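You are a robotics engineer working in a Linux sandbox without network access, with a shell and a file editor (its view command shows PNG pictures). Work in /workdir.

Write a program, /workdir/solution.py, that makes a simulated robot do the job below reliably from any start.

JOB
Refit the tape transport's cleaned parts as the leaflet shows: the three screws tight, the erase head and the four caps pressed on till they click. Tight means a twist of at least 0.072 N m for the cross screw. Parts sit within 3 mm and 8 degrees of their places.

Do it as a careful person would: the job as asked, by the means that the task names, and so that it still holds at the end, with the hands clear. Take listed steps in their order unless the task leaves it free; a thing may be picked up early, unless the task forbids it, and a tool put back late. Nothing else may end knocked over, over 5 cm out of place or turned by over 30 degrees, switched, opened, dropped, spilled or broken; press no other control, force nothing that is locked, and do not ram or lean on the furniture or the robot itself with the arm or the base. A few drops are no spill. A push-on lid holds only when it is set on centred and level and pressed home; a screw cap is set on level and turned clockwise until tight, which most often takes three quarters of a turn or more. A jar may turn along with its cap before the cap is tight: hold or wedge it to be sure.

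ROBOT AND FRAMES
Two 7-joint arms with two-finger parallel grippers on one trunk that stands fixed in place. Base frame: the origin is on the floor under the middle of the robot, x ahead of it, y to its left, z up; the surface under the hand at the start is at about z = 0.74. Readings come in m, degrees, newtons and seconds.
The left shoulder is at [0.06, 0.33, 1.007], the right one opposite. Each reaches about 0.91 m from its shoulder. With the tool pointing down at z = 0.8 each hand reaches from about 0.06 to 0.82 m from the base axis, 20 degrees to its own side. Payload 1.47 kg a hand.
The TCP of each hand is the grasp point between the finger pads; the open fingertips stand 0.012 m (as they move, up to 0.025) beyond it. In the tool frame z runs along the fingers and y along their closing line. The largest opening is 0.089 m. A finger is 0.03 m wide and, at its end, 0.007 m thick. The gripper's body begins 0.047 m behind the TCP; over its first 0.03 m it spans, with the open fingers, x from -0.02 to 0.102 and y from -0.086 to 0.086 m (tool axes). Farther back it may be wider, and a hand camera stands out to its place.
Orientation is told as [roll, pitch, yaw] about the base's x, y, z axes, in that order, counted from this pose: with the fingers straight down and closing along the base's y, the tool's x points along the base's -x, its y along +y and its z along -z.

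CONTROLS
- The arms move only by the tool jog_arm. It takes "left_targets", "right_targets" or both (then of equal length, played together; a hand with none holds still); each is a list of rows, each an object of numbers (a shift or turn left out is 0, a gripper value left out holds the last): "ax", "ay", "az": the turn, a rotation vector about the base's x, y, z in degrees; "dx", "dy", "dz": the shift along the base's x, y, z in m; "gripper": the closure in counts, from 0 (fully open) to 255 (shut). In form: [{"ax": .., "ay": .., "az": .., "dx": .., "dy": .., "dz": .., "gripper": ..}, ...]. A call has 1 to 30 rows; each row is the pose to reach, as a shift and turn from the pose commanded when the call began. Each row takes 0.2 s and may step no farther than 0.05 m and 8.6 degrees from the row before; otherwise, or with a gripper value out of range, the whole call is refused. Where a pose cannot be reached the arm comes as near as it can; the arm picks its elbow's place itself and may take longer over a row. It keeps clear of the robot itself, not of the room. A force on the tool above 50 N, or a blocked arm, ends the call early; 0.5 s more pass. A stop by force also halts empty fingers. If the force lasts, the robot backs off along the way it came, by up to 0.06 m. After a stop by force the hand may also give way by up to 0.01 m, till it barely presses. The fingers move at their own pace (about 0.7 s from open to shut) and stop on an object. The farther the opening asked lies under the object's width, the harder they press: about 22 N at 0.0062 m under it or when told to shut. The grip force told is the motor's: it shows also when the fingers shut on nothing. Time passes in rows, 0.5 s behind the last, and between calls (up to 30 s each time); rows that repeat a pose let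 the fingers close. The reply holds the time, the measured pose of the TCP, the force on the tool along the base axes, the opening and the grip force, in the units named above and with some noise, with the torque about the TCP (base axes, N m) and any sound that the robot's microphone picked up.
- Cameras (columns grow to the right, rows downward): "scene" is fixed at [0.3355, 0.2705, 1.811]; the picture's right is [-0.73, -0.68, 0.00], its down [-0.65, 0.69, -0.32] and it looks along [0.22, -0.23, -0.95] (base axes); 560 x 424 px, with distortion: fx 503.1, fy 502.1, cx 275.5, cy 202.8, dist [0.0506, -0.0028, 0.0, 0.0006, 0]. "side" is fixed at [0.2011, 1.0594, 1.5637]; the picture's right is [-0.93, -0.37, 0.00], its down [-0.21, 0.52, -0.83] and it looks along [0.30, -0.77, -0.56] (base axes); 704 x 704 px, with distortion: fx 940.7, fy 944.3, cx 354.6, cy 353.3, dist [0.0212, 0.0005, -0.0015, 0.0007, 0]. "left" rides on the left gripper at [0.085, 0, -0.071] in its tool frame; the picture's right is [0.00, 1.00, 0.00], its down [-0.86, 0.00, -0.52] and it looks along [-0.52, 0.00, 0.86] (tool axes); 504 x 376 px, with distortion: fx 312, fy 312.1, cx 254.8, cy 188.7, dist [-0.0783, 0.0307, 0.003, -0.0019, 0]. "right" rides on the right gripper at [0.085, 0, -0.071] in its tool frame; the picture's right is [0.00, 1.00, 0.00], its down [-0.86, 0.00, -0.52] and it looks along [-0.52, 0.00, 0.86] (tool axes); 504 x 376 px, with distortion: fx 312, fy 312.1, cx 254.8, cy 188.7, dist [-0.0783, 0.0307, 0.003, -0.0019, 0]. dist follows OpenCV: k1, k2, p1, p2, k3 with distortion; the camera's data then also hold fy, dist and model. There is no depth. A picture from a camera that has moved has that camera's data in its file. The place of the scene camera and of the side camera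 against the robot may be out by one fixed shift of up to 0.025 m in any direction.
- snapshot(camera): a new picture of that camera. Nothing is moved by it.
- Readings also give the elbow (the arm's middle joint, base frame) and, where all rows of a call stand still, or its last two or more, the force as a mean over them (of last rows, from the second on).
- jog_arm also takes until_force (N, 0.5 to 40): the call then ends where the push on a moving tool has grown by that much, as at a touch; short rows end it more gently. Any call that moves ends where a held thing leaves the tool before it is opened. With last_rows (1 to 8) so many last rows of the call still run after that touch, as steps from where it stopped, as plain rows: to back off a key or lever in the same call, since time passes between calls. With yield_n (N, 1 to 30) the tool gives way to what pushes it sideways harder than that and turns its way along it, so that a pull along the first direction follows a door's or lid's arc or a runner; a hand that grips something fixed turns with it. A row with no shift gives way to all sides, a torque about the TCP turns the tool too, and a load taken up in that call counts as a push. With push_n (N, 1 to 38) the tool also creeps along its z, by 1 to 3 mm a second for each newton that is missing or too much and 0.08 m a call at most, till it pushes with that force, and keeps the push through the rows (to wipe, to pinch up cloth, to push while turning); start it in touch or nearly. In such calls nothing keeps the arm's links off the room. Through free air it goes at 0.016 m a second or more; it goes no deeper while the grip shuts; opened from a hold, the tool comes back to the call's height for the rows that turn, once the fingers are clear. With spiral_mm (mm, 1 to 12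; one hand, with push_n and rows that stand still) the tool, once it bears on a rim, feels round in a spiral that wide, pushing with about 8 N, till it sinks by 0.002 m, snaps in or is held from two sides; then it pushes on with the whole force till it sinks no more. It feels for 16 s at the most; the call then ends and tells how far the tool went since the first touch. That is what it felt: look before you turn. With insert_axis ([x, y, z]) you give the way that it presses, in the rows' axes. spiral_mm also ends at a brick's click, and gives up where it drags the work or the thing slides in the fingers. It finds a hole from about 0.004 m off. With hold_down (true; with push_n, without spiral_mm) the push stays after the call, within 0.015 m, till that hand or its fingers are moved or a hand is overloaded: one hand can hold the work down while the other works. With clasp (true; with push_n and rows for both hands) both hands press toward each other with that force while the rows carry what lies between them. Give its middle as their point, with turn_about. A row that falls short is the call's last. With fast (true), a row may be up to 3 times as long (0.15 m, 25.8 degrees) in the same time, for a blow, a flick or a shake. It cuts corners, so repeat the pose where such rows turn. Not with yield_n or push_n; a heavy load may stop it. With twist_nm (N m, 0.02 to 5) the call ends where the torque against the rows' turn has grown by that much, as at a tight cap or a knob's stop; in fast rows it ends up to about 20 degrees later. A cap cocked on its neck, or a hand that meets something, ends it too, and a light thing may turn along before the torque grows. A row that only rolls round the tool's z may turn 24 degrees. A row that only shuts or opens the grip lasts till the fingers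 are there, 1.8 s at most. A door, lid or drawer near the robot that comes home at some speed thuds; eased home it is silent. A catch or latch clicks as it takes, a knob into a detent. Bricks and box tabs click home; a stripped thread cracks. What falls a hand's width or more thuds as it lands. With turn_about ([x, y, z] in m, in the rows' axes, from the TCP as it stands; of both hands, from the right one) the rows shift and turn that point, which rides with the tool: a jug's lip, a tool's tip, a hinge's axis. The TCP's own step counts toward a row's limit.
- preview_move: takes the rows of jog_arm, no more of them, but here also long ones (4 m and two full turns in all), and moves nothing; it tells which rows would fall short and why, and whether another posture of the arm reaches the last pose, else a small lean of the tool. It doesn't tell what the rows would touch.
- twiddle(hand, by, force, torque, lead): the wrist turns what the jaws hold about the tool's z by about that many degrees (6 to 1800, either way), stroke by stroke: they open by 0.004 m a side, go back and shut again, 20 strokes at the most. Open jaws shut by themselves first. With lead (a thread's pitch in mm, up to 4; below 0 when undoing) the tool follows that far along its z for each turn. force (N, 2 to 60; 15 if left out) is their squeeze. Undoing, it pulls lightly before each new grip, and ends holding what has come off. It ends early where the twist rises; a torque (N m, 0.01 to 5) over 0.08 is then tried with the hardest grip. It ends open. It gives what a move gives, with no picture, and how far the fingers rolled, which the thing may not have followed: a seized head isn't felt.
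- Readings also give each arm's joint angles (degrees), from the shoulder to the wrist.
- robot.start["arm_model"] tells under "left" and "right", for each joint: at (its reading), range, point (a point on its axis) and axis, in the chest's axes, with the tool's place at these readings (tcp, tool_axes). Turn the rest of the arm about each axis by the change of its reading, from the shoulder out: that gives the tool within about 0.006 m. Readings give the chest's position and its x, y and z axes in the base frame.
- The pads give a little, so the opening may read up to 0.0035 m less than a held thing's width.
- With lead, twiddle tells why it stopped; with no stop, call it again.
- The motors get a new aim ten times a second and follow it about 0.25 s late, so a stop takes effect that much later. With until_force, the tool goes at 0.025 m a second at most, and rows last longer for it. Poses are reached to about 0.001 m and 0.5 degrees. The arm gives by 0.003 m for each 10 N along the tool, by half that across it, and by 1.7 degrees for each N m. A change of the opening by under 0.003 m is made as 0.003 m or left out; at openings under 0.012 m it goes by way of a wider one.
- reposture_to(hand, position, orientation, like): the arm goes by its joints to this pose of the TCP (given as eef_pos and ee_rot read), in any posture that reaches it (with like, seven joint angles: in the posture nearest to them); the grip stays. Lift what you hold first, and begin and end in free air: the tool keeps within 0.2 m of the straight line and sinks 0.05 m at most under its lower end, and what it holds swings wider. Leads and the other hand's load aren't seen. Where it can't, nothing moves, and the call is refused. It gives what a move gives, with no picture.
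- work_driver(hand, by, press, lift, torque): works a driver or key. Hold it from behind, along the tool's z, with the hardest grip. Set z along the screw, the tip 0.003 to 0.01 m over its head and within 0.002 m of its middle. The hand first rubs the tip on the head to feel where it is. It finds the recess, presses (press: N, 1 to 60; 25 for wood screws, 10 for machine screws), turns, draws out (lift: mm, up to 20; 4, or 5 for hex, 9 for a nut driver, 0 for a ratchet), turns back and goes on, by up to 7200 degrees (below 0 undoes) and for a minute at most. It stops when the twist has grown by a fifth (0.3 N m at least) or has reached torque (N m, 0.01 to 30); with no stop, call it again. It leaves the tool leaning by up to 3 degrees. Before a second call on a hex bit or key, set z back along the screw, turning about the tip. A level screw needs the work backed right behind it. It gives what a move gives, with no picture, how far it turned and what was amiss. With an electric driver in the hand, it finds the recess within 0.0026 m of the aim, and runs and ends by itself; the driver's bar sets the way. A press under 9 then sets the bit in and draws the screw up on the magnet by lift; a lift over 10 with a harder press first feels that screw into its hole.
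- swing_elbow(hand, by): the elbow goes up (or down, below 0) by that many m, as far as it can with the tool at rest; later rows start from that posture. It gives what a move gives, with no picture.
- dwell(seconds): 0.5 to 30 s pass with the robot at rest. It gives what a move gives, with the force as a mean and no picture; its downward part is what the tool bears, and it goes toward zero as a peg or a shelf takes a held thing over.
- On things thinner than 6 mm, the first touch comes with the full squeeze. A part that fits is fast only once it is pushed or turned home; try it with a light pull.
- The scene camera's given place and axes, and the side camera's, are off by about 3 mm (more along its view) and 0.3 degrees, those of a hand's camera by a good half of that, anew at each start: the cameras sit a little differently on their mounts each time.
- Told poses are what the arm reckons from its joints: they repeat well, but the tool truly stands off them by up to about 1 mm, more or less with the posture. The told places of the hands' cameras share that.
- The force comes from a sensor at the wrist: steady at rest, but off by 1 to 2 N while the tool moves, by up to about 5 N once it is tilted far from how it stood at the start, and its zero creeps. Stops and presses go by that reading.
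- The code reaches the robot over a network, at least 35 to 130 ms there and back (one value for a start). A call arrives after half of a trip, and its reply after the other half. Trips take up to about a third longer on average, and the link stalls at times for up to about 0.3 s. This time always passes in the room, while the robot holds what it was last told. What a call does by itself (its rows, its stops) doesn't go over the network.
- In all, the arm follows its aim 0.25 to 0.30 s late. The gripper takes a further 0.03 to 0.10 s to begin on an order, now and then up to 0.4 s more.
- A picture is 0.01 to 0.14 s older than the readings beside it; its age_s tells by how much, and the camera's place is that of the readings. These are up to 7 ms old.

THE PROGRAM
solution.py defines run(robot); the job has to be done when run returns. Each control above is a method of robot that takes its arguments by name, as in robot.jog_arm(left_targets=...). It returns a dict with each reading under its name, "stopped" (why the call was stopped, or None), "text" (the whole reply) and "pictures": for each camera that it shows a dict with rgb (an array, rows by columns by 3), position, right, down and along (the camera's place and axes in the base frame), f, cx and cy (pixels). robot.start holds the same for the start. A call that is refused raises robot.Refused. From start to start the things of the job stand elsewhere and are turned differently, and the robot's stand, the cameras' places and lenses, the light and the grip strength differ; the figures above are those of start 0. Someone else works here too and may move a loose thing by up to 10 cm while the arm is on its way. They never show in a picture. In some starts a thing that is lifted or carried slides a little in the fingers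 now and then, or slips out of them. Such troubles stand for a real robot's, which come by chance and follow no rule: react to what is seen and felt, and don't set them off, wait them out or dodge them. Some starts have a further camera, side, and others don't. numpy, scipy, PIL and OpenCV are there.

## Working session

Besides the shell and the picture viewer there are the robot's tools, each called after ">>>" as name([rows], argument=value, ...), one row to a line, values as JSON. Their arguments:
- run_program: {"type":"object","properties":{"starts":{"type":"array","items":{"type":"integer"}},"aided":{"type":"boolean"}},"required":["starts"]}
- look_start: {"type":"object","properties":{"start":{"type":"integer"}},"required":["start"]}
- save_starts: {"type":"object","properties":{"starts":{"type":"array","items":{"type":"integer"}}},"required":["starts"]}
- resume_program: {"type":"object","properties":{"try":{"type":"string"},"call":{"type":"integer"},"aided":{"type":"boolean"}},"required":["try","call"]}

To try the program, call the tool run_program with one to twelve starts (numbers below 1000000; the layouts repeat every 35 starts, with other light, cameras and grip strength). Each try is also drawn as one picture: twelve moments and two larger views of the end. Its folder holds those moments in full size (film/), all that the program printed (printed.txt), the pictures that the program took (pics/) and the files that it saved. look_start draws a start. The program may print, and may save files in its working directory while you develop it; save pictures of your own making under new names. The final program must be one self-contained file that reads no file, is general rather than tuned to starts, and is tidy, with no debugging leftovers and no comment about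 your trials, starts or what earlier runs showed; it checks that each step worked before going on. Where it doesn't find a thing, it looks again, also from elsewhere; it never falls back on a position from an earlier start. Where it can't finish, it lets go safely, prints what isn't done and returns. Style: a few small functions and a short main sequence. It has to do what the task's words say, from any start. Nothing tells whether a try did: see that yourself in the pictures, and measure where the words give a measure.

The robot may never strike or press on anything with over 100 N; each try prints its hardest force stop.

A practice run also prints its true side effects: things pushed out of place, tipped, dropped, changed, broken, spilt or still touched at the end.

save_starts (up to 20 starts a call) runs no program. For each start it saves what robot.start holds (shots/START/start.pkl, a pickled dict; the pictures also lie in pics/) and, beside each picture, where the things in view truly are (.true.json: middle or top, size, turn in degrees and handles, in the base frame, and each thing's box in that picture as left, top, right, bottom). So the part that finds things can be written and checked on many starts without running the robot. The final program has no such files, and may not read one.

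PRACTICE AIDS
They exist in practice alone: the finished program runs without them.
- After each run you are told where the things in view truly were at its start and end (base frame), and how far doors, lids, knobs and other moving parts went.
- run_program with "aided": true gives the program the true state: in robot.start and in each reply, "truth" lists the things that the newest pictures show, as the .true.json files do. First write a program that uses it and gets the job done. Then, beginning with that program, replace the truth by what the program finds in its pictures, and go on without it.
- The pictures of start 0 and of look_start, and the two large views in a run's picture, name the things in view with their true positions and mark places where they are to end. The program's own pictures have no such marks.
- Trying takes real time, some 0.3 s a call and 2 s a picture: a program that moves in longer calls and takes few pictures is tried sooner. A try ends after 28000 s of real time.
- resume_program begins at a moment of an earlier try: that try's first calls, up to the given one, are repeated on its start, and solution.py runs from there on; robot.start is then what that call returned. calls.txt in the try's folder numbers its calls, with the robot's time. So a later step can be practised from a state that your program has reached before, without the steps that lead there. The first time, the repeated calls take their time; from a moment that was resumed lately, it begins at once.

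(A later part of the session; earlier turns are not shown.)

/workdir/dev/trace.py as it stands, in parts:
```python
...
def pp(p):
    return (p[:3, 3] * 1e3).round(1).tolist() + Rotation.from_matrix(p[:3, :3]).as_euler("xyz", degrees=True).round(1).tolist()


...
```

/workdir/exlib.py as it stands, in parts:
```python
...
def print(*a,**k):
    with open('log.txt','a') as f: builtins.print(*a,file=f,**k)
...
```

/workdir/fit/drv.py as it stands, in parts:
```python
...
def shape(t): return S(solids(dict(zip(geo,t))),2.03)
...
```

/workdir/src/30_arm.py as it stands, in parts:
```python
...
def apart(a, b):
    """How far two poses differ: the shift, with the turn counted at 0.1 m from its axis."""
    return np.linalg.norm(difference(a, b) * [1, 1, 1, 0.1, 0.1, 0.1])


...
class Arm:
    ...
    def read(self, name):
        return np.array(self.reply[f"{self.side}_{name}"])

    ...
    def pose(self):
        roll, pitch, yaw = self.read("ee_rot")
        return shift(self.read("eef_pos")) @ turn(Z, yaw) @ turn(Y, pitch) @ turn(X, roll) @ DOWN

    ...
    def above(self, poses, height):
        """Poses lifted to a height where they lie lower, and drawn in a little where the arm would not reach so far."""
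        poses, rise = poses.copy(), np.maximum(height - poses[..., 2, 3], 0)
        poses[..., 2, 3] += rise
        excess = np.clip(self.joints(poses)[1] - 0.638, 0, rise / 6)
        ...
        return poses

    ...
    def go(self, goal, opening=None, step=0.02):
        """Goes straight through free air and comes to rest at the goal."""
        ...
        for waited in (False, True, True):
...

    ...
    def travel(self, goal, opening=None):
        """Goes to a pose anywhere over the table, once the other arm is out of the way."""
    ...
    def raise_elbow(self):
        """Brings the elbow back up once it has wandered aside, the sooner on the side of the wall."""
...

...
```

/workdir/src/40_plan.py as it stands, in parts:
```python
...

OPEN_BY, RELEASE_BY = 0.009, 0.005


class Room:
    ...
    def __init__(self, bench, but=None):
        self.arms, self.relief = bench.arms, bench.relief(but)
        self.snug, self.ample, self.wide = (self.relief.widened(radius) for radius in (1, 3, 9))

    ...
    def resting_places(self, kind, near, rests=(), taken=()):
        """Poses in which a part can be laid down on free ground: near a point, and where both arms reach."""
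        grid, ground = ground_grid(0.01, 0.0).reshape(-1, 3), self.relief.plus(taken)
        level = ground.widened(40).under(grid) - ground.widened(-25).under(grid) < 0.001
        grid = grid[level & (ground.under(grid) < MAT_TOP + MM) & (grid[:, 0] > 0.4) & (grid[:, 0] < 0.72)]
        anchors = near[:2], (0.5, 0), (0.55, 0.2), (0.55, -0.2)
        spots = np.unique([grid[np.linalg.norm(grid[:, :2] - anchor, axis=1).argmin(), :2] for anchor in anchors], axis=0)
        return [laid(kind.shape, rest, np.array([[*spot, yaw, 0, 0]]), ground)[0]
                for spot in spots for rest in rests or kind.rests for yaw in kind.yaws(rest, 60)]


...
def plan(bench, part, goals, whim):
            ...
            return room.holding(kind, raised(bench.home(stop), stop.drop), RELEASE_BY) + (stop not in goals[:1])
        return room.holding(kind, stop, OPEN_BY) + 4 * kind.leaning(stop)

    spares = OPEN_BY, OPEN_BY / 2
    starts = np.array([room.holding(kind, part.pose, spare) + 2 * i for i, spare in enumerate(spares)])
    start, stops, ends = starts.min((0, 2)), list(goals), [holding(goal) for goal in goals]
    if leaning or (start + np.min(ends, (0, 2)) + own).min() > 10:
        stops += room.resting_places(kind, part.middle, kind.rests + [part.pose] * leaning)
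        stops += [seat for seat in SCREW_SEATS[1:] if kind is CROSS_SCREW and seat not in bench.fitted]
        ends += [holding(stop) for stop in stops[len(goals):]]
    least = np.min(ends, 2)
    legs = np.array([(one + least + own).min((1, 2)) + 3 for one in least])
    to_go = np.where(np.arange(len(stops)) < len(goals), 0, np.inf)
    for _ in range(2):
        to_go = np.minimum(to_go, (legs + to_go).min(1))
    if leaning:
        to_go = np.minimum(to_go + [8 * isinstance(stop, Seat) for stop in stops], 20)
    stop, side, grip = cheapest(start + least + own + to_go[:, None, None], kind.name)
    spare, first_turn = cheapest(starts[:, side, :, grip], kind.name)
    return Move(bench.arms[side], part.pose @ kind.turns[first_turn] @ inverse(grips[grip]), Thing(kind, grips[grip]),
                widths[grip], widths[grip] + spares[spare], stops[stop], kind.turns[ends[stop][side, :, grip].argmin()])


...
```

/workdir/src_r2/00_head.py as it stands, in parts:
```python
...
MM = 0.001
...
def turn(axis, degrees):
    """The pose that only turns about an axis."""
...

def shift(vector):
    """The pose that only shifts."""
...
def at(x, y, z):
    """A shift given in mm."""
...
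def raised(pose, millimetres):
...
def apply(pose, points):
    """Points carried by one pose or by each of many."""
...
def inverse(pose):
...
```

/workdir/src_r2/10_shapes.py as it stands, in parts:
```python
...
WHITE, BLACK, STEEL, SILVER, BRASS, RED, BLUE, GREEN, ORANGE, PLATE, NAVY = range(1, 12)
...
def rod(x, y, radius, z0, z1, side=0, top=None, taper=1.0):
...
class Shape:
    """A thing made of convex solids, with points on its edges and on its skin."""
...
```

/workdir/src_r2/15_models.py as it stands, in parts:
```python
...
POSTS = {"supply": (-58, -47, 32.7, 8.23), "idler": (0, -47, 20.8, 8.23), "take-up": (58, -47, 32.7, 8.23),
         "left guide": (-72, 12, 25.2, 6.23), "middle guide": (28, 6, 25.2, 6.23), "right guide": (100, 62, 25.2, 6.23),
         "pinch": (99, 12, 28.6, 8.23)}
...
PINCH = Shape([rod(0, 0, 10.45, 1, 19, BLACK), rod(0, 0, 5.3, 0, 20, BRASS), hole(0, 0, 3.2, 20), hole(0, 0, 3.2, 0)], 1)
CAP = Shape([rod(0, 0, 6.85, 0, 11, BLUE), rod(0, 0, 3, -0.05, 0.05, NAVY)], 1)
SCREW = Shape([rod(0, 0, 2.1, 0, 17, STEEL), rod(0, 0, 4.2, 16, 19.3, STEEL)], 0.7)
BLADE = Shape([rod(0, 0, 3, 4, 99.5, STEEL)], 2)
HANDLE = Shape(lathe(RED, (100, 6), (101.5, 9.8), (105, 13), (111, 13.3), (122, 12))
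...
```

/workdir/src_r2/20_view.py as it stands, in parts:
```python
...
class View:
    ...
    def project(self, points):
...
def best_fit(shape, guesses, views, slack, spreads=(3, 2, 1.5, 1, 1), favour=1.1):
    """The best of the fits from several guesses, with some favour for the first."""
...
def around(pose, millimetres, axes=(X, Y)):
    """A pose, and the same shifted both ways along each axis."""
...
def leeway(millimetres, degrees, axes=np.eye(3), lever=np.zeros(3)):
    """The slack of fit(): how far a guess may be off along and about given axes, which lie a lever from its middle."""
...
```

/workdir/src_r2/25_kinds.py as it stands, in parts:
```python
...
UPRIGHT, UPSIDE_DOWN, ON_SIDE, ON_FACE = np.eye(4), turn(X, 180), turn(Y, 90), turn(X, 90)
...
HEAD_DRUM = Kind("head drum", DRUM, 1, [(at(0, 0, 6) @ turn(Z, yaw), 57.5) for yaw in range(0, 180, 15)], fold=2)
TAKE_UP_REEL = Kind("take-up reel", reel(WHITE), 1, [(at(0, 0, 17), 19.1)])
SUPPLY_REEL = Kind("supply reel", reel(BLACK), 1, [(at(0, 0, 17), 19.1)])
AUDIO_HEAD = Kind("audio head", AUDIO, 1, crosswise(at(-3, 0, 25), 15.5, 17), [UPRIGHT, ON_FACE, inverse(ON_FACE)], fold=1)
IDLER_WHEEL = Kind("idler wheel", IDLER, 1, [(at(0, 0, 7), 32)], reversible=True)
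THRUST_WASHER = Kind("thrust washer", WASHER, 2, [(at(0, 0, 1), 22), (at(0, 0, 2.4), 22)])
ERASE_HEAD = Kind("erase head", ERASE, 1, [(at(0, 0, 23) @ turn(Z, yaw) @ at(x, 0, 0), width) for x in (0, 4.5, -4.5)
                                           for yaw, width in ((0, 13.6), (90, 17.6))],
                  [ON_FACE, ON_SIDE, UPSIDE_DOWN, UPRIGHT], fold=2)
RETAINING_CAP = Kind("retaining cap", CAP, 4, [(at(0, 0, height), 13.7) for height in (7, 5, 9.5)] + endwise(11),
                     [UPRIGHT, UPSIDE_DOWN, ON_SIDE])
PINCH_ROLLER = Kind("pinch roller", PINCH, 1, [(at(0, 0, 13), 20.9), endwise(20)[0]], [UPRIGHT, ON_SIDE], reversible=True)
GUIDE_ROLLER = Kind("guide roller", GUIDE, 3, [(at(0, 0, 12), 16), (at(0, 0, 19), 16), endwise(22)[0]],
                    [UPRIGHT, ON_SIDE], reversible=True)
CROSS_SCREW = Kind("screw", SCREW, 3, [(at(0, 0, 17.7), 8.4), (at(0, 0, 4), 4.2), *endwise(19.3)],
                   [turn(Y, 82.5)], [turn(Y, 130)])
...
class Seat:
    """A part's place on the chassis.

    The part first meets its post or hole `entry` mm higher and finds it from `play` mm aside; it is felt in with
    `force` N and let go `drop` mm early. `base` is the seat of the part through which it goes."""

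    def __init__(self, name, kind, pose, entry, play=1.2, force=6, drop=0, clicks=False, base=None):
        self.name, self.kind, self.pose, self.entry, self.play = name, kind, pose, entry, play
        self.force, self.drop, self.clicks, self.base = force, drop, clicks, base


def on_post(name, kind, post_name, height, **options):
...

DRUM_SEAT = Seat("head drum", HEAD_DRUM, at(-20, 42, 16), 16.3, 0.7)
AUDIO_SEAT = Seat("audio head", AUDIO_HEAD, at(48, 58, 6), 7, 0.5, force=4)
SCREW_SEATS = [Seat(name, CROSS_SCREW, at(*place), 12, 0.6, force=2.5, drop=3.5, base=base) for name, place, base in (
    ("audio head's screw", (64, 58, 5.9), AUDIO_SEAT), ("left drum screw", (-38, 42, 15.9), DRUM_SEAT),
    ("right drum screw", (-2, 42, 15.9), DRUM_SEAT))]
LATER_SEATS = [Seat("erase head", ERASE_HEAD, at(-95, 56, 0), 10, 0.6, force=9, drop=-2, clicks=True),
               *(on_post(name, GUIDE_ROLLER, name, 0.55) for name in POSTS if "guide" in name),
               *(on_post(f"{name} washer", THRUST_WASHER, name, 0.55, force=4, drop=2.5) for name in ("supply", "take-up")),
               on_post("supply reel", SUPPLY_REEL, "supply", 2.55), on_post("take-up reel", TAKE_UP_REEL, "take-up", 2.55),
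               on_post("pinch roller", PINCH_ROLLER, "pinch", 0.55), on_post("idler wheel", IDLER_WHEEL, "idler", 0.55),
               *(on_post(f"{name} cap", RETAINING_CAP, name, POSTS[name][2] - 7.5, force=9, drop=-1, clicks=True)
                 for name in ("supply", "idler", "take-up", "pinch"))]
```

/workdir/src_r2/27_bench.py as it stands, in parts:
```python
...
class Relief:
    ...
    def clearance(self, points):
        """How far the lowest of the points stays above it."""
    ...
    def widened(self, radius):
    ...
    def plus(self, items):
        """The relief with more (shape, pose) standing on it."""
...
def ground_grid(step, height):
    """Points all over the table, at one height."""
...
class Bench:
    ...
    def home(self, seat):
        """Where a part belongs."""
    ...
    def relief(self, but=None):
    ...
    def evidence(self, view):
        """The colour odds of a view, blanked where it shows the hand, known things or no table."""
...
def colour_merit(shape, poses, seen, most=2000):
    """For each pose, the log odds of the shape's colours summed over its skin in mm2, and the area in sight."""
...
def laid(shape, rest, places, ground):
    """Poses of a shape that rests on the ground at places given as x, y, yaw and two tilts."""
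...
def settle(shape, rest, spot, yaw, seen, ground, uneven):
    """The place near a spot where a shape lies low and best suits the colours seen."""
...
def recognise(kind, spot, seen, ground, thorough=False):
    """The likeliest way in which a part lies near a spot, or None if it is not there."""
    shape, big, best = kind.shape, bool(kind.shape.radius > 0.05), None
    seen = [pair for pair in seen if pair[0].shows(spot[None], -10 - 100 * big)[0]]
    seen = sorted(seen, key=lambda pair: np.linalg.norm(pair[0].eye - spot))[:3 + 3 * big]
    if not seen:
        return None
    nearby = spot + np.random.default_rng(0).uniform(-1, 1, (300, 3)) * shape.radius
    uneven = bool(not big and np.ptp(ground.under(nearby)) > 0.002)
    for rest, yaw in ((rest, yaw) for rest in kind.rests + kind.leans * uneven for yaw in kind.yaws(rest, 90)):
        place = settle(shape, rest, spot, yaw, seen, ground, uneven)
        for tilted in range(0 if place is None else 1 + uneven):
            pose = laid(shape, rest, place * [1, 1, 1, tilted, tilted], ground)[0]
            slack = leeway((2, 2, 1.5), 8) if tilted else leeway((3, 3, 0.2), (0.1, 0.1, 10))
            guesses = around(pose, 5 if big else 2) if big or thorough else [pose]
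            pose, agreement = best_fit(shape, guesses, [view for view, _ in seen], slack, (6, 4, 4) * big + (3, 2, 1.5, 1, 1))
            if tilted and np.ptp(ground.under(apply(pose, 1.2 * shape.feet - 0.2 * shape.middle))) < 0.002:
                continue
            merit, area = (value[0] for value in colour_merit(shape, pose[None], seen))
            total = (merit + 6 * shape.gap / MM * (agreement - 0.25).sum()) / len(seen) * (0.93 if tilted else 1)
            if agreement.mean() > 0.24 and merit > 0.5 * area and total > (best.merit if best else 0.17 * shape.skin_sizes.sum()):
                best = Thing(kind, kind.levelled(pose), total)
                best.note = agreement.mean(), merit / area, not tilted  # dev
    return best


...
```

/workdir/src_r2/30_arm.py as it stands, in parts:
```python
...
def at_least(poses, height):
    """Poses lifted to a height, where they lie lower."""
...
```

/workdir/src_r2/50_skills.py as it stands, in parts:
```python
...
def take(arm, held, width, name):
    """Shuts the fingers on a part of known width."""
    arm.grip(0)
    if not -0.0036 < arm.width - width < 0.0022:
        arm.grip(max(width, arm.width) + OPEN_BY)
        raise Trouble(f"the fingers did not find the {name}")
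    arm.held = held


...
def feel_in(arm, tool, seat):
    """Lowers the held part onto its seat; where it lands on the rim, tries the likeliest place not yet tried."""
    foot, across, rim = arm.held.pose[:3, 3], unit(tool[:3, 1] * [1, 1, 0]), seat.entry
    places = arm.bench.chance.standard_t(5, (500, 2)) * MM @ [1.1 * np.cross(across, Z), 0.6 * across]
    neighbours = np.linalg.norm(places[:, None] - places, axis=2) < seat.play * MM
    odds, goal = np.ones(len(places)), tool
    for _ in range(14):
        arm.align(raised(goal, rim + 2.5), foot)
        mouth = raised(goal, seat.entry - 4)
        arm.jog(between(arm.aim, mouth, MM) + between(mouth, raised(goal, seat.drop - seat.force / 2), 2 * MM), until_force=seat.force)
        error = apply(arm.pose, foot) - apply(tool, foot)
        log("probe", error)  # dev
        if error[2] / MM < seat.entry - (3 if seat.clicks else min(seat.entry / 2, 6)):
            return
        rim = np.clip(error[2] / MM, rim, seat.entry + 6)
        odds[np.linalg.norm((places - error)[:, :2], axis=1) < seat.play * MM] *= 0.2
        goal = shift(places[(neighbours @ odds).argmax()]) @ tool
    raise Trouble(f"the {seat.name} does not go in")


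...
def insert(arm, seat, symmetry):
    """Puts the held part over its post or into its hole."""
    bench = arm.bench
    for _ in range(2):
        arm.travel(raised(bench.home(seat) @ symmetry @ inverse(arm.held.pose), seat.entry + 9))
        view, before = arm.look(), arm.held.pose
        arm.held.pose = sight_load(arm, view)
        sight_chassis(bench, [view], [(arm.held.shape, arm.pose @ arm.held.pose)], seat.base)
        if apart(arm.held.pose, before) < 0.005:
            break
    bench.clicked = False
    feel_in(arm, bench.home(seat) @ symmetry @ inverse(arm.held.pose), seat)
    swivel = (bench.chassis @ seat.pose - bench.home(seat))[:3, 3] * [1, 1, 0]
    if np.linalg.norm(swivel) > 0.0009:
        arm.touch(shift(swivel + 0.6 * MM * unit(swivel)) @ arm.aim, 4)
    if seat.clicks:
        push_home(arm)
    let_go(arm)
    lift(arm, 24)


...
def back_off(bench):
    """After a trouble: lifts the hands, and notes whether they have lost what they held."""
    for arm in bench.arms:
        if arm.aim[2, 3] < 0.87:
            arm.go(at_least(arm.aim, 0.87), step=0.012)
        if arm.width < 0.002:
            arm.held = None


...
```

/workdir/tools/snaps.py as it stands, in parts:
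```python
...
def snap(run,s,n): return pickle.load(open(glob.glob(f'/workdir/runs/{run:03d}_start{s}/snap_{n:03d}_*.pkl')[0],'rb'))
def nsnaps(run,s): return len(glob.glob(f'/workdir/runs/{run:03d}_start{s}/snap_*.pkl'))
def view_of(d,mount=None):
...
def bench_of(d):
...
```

```bash
cd /workdir && grep -h -o "stopped[^|]*twist[^|]*" runs/01[3-7]_start0/log.txt | sed -E 's/[0-9]+/N/g' | sort | uniq -c | head -5; python - <<'E'
def sub(path, old, new, count=1):
    s=open(path).read()
    assert s.count(old)>=1, (path, old)
    open(path,'w').write(s.replace(old,new,count))
K='/workdir/src/25_kinds.py'
sub(K,'''    The part first meets its post or hole `entry` mm higher and finds it from `play` mm aside; it is felt in with
    `force` N and let go `drop` mm early. `base` is the seat of the part through which it goes."""

    def __init__(self, name, kind, pose, entry, play=1.2, force=6, drop=0, clicks=False, base=None):
        self.name, self.kind, self.pose, self.entry, self.play = name, kind, pose, entry, play
        self.force, self.drop, self.clicks, self.base = force, drop, clicks, base
''','''    The part first meets its post or hole `entry` mm higher, finds it from `play` mm aside and has found it `lead` mm
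    farther down. It is felt in with `force` N and let go `drop` mm early. `base` is the seat of the part it goes through."""

    def __init__(self, name, kind, pose, entry, play=1.2, lead=6, force=6, drop=0, clicks=False, base=None):
        self.name, self.kind, self.pose, self.entry, self.play = name, kind, pose, entry, play
        self.lead, self.force, self.drop, self.clicks, self.base = lead, force, drop, clicks, base
''')
s=open(K).read(); i=s.index('DRUM_SEAT = ')
open(K,'w').write(s[:i]+'''DRUM_SEAT = Seat("head drum", HEAD_DRUM, at(-20, 42, 16), 16.3, 0.7)
AUDIO_SEAT = Seat("audio head", AUDIO_HEAD, at(48, 58, 6), 7, 0.5, lead=3.5, force=4)
SCREW_SEATS = [Seat(name, CROSS_SCREW, at(*place), 12, 0.6, force=2.5, drop=3.5, base=base) for name, place, base in (
    ("audio head's screw", (64, 58, 5.9), AUDIO_SEAT), ("left drum screw", (-38, 42, 15.9), DRUM_SEAT),
    ("right drum screw", (-2, 42, 15.9), DRUM_SEAT))]
WASHER_SEATS = [on_post(f"{name} washer", THRUST_WASHER, name, 2.1, force=4, drop=1.2) for name in ("supply", "take-up")]
LATER_SEATS = [Seat("erase head", ERASE_HEAD, at(-95, 56, 0), 10, 0.6, lead=1.5, force=10, drop=-2, clicks=True),
               *(on_post(name, GUIDE_ROLLER, name, 2.1) for name in POSTS if "guide" in name), *WASHER_SEATS,
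               on_post("supply reel", SUPPLY_REEL, "supply", 4.1), on_post("take-up reel", TAKE_UP_REEL, "take-up", 4.1),
               on_post("pinch roller", PINCH_ROLLER, "pinch", 2.1), on_post("idler wheel", IDLER_WHEEL, "idler", 2.1),
               *(on_post(f"{name} cap", RETAINING_CAP, name, POSTS[name][2] - 6.1, lead=2.5, force=9, drop=-2, clicks=True)
                 for name in ("supply", "idler", "take-up", "pinch"))]
''')
P='/workdir/src/40_plan.py'
sub(P,'''OPEN_BY, RELEASE_BY = 0.009, 0.005
''','''OPEN_BY, RELEASE_BY = 0.009, 0.005
WASHER_PERCHES = np.array([at(-11, 190, 7), at(-11, 250, 7), at(84.5, -352, 9)])
''')
sub(P,'self.arms, self.relief = bench.arms, bench.relief(but)','self.arms, self.mat, self.relief = bench.arms, bench.mat, bench.relief(but)')
sub(P,'''        grid, ground = ground_grid(0.01, 0.0).reshape(-1, 3), self.relief.plus(taken)
''','''        grid, ground = ground_grid(0.01, 0.0).reshape(-1, 3), self.relief.plus(taken)
        if kind is THRUST_WASHER:
            return [pose for pose in self.mat @ WASHER_PERCHES if ground.clearance(pose[None, :3, 3]) > -MM]
''')
sub(P,'''        stops += [seat for seat in SCREW_SEATS[1:] if kind is CROSS_SCREW and seat not in bench.fitted]
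''','''        stops += [seat for seat in SCREW_SEATS[1:] + WASHER_SEATS if seat.kind is kind and seat not in bench.fitted]
''')
S='/workdir/src/50_skills.py'
sub(S,'if not -0.0036 < arm.width - width < 0.0022:','if abs(arm.width - width) > max(0.12 * width + 0.0003, 0.0013):')
sub(S,'if error[2] / MM < seat.entry - (3 if seat.clicks else min(seat.entry / 2, 6)):','if error[2] / MM < seat.entry - seat.lead or arm.bench.clicked:')
sub(S,'''    for _ in range(2):
        arm.travel(raised(bench.home(seat) @ symmetry @ inverse(arm.held.pose), seat.entry + 9))
''','''    for approach in (arm.travel, arm.go):
        approach(raised(bench.home(seat) @ symmetry @ inverse(arm.held.pose), seat.entry + 9))
''')
sub(S,'''        if apart(arm.held.pose, before) < 0.005:''','''        if apart(arm.held.pose, before) < 0.007:''')
sub(S,'''        if arm.aim[2, 3] < 0.87:
            arm.go(at_least(arm.aim, 0.87), step=0.012)
''','''        arm.raise_elbow()
        if arm.aim[2, 3] < 0.87:
            arm.go(arm.above(arm.aim, 0.87), step=0.012)
''')
E
cat tools/reinsp.py; grep -n "inspect\|-> <ret" runs/028_start26/log.txt | sed -n 1,60p | cut -c1-170 | tail -16
```

```text
"""python tools/reinsp.py run starts kindword : reruns the close looks of a run; overlays -> v/a.png"""
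import sys,os,re,time; sys.path.insert(0,'/workdir/tools')
from snaps import *
S=int(os.environ.get('S',150)); H=int(os.environ.get('H',32)); COLS=int(os.environ.get('C',10)); ims=[]; run=int(sys.argv[1])
for s in map(int,sys.argv[2].split(',')):
    L=open(f'/workdir/runs/{run:03d}_start{s}/log.txt').read().split('\n'); T=[snap(run,s,i)['t'] for i in range(nsnaps(run,s))]
    for i,l in enumerate(L):
        m=re.search(r' inspect \. (.*) (\[.*\])',l)
        if not m or sys.argv[3] not in m[1]: continue
        kind=KINDS[m[1]]; spot=np.array(eval(m[2]))*MM; t0=float(l.split()[0]); first=min([k for k,t in enumerate(T) if t>t0+.3],default=len(T)); old=None
        if first+1>=len(T): continue
        for l in L[i+1:i+8]:
            if ' inspect ' in l or ' survey' in l: break
            if m:=re.search(r'-> <[^\[]*(\[[^\]]*\])',l): p=eval(m[1]); old=at(*p[:3]); old[:3,:3]=Rotation.from_euler('xyz',p[3:],degrees=True).as_matrix(); break
        ds=[snap(run,s,n) for n in (first,first+1)]; b=bench_of(ds[0]); M['close_look']=lambda *a:[view_of(d) for d in ds]; c0=time.time(); part=inspect(b,kind,spot); dt=time.time()-c0
        v=view_of(ds[0]); cc=v.project((part.middle if part else spot)[None])[0]; k=S/(2*H); A=np.array([[k,0,S/2-k*cc[0]],[0,k,S/2-k*cc[1]]]); im=cv2.warpAffine(ds[0]['pictures'][ds[0]['side']]['rgb'],A,(S,S),flags=cv2.INTER_CUBIC); im=np.uint8(255*(im/255)**.75)
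        if part:
            for u in v.project(apply(part.pose,kind.shape.edge_points[v.edges_of(kind.shape,part.pose)]))@A[:,:2].T+A[:,2]: cv2.circle(im,tuple(np.int32(np.rint(u))),0,(255,0,0),-1)
        d=np.linalg.norm(apply(old,kind.shape.middle)-part.middle)*1e3 if part and old is not None else -1
        cv2.putText(im,f'{s} v{first} {d:.1f}'+(f' {part.note[0]:.2f} {part.note[2]:d}' if part else ''),(3,12),0,.38,(255,255,0),1); ims.append(im)
print(len(ims),dt)
while len(ims)%COLS: ims.append(ims[0]*0)
cv2.imwrite('/workdir/v/a.png',np.vstack([np.hstack(ims[i:i+COLS]) for i in range(0,len(ims),COLS)])[...,::-1])
81:  307.7 #166     -> <retaining cap [789.4, -57.9, 751.0, -180.0, -0.0, 164.0] [0.59, 2.49, 1.0]> 
82:  307.7 #166    -> <retaining cap [789.4, -57.9, 751.0, -180.0, -0.0, 164.0] [0.59, 2.49, 1.0]> 
94:  362.1 #205    inspect . retaining cap [792.9, -409.0, 745.4]
95:  400.4 #213     -> <retaining cap [793.0, -409.7, 750.9, 180.0, -0.0, -165.6] [0.52, 1.89, 1.0]> 
96:  400.4 #213    -> <retaining cap [793.0, -409.7, 750.9, 180.0, -0.0, -165.6] [0.52, 1.89, 1.0]> 
106:  433.6 #224   inspect . retaining cap [440.0, 0.0, 748.2]
108:  439.1 #230    -> <retaining cap [448.3, 1.6, 746.9, 180.0, -90.0, 149.8] [0.28, 2.58, 1.0]> 
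153:  547.2 #284    inspect . retaining cap [789.8, -58.0, 745.6]
155:  556.7 #290     -> <retaining cap [789.4, -58.1, 750.9, 180.0, -0.0, 177.9] [0.58, 2.56, 1.0]> 
156:  556.7 #290    -> <retaining cap [789.4, -58.1, 750.9, 180.0, -0.0, 177.9] [0.58, 2.56, 1.0]> 
166:  590.3 #301   inspect . retaining cap [440.0, -50.0, 745.5]
167:  596.8 #307    -> <retaining cap [439.9, -49.4, 751.0, 180.0, -0.0, -9.2] [0.59, 2.29, 1.0]> 
177:  635.7 #320   inspect . retaining cap [530.0, 290.0, 756.1]
179:  642.7 #326    -> <retaining cap [535.2, 280.2, 754.8, -0.0, -90.0, -60.3] [0.48, 2.95, 1.0]> 
198:  673.4 #339    inspect . erase head [599.8, -288.0, 754.6]
211:  720.7 #358   inspect . erase head [440.0, -50.0, 755.5]
```

```bash
cd /workdir && grep -h -i -o ".\{0,60\}\(twist\|torque\).\{0,80\}" runs/01[3-7]_start0/{log,printed}.txt runs/02[2-4]_start0/log.txt 2>/dev/null | sed -E 's/-?[0-9.]+/N/g' | sort | uniq -c | sort -rn | head -5; cat > /tmp/cap.py <<'E'
import sys,re; sys.path.insert(0,'/workdir/tools')
from snaps import *
T=[snap(28,26,i)['t'] for i in range(nsnaps(28,26))]
ims=[]
for t0,spot in ((433.6,(440,0,748.2)),(635.7,(530,290,756))):
    first=min(k for k,t in enumerate(T) if t>t0+.3); ds=[snap(28,26,n) for n in (first,first+1)]; b=bench_of(ds[0]); views=[view_of(d) for d in ds]
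    seen=[(v,b.evidence(v)) for v in views]; ground=b.relief(b.loose[-1]).widened(-1); b.loose.pop(); ground=b.relief().widened(-1)
    k=RETAINING_CAP; spot=np.array(spot)*MM
    for yaw in range(0,360,90):
        pl=settle(k.shape,ON_SIDE,spot,yaw,seen,ground,False)
        if pl is None: print(yaw,None); continue
        pose=laid(k.shape,ON_SIDE,pl,ground)[0]; m,a=colour_merit(k.shape,pose[None],seen)
        p,ag=best_fit(k.shape,around(pose,2),views,leeway((3,3,.2),(.1,.1,10)))
        print(first,yaw,pl[0,:3]*[1e3,1e3,1],m,a,'->',pp(p),ag.mean().round(2),colour_merit(k.shape,p[None],seen))
    for v,d in zip(views,ds):
        c=v.project(spot[None])[0]; kk=6; A=np.array([[kk,0,180-kk*c[0]],[0,kk,180-kk*c[1]]]); ims.append(cv2.warpAffine(d['pictures'][d['side']]['rgb'],A,(360,360),flags=cv2.INTER_CUBIC))
cv2.imwrite('/workdir/v/a.png',np.hstack(ims)[...,::-1])
E
python /tmp/cap.py
```

```text
     14  twist N yaw N
     10 LEAN N twist N rerolls N N
      5 N N] w N N stopped in row N (right hand): the torque grew by the amount asked; the commanded pose is now the measured one
      3  N  N] w N N stopped in row N (right hand): the torque grew by the amount asked; the commanded pose is now the measured one
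      2  N N] w N N stopped in row N (right hand): the torque grew by the amount asked; the commanded pose is now the measured one
54 0 [443.7062   3.8515 -24.544 ] [903.0761] [339.7298] -> [438.8, 7.1, 746.9, 167.4, 90.0, 137.7] 0.26 (array([882.5412]), array([339.6666]))
54 90 [443.2665   4.2806 148.2131] [892.931] [339.6898] -> [448.3, 1.6, 746.9, -109.0, 90.0, 40.7] 0.28 (array([877.7776]), array([339.6576]))
54 180 [443.7984   4.0065 145.2115] [897.6198] [339.8746] -> [448.2, 1.4, 746.9, -108.4, 90.0, 40.2] 0.27 (array([868.019]), array([339.6872]))
54 270 [443.4887   3.4627 336.2862] [905.4787] [339.793] -> [438.7, 6.9, 746.9, 174.0, 90.0, 145.4] 0.25 (array([879.9222]), array([339.6537]))
61 0 [532.6588 285.399  -59.2555] [1008.1683] [342.4951] -> [529.8, 289.7, 754.7, -179.0, 90.0, 120.7] 0.4 (array([1003.8311]), array([342.5082]))
61 90 [532.6475 285.5237 117.8753] [1009.7259] [342.2119] -> [535.2, 280.1, 754.7, 2.4, 90.0, 121.8] 0.48 (array([1009.5906]), array([342.3101]))
61 180 [532.7379 285.3156 119.455 ] [1013.5148] [342.2866] -> [535.2, 280.1, 754.7, 1.7, 90.0, 121.2] 0.48 (array([1009.6187]), array([342.3134]))
61 270 [532.6939 285.1187 303.6303] [1006.5872] [342.5216] -> [529.7, 289.7, 754.7, 179.7, 90.0, 119.6] 0.4 (array([1003.6328]), array([342.5114]))
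```

View /workdir/v/a.png

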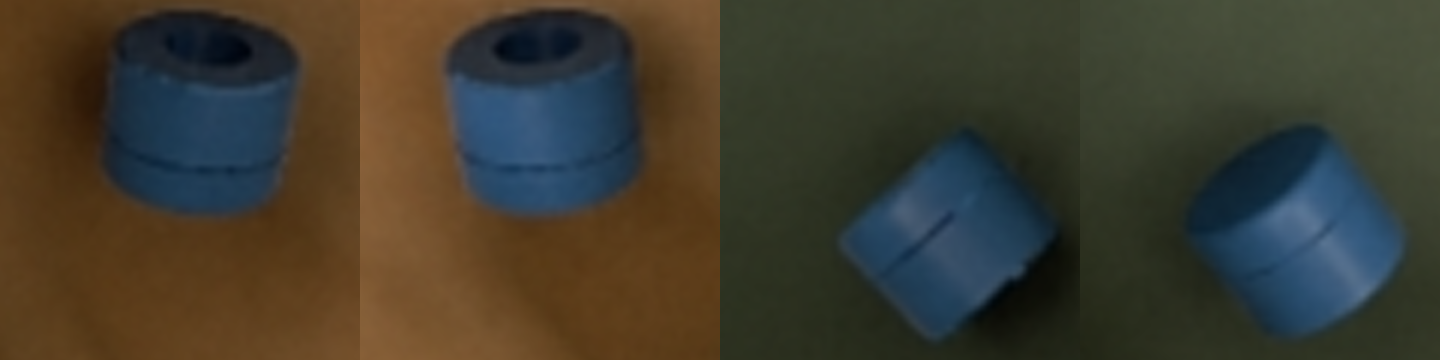

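```bash
cd /workdir && python - <<'E'
def sub(path, old, new, count=1):
    s=open(path).read()
    assert s.count(old)>=1, (path, old)
    open(path,'w').write(s.replace(old,new,count))
sub('/workdir/src/15_models.py','CAP = Shape([rod(0, 0, 6.85, 0, 11, BLUE), rod(0, 0, 3, -0.05, 0.05, NAVY)], 1)','CAP = Shape([rod(0, 0, 6.85, 0, 11, BLUE), rod(0, 0, 6.9, 7.9, 8.1), rod(0, 0, 3, -0.05, 0.05, NAVY)], 1)')
sub('/workdir/src/15_models.py','BLADE = Shape([rod(0, 0, 3, 4, 99.5, STEEL)], 2)','BLADE = Shape([rod(0, 0, 3, 4, 99.5, STEEL)], 4)')
sub('/workdir/src/27_bench.py','''            guesses = around(pose, 5 if big else 2) if big or thorough else [pose]
''','''            guesses, middle = around(pose, 5 if big else 2) if big or thorough else [pose], shift(apply(pose, shape.middle))
            if thorough and kind is RETAINING_CAP and rest is ON_SIDE:
                guesses += [middle @ turn(Z, swivel) @ inverse(middle) @ pose for swivel in range(-80, 81, 20)]
''')
E
cat > /tmp/cap2.py <<'E'
import sys,re; sys.path.insert(0,'/workdir/tools')
from snaps import *
T=[snap(28,26,i)['t'] for i in range(nsnaps(28,26))]
for t0,spot in ((433.6,(440,0,748.2)),(635.7,(530,290,756))):
    first=min(k for k,t in enumerate(T) if t>t0+.3); ds=[snap(28,26,n) for n in (first,first+1)]; b=bench_of(ds[0]); views=[view_of(d) for d in ds]
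    seen=[(v,b.evidence(v)) for v in views]; b.loose.pop(); ground=b.relief().widened(-1)
    k=RETAINING_CAP; spot=np.array(spot)*MM
    t=recognise(k,spot,seen,ground,True); print(pp(t.pose),t.pose[:3,2],t.note,t.merit)
    for seam in (None,7,7.5,8,8.5):
        sh=Shape([rod(0, 0, 6.85, 0, 11, BLUE), rod(0, 0, 3, -0.05, 0.05, NAVY)]+([rod(0,0,6.9,seam-.1,seam+.1)] if seam else []), 1)
        out=[]
        for flip in (UPRIGHT,at(0,0,11)@turn(Y,180)):
            p,ag=best_fit(sh,around(t.pose@flip,1),views,leeway((3,3,.2),(.1,.1,10))); out.append((round(ag.sum(),1),len(ag),round(6*(ag-.25).sum()+colour_merit(sh,p[None],seen)[0][0])))
        print(seam,out)
E
python /tmp/cap2.py
```

```text
[446.3, 9.0, 746.8, -0.0, -90.0, 59.5] [-0.5074 -0.8617  0.0002] (np.float64(0.42179135989532446), np.float64(2.5096616607633955), True) 592.2574894371587
None [(np.float64(111.9), 224, 1201), (np.float64(78.9), 164, 1123)]
7 [(np.float64(135.1), 304, 1233), (np.float64(89.9), 244, 1024)]
7.5 [(np.float64(137.8), 304, 1173), (np.float64(90.3), 244, 967)]
8 [(np.float64(128.5), 304, 1185), (np.float64(90.6), 244, 1080)]
8.5 [(np.float64(124.3), 304, 1086), (np.float64(90.6), 244, 1007)]
[535.3, 280.1, 754.7, -0.0, -90.0, -60.2] [-0.4967  0.8679  0.0001] (np.float64(0.3450739093280615), np.float64(2.949334051742804), True) 568.7024806359162
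None [(np.float64(69.4), 144, 1210), (np.float64(69.6), 174, 1160)]
7 [(np.float64(94.8), 224, 1243), (np.float64(81.1), 254, 1110)]
7.5 [(np.float64(84.3), 223, 1095), (np.float64(81.3), 253, 1028)]
8 [(np.float64(76.7), 224, 1133), (np.float64(79.8), 254, 1102)]
8.5 [(np.float64(78.3), 223, 1059), (np.float64(76.2), 253, 997)]
```

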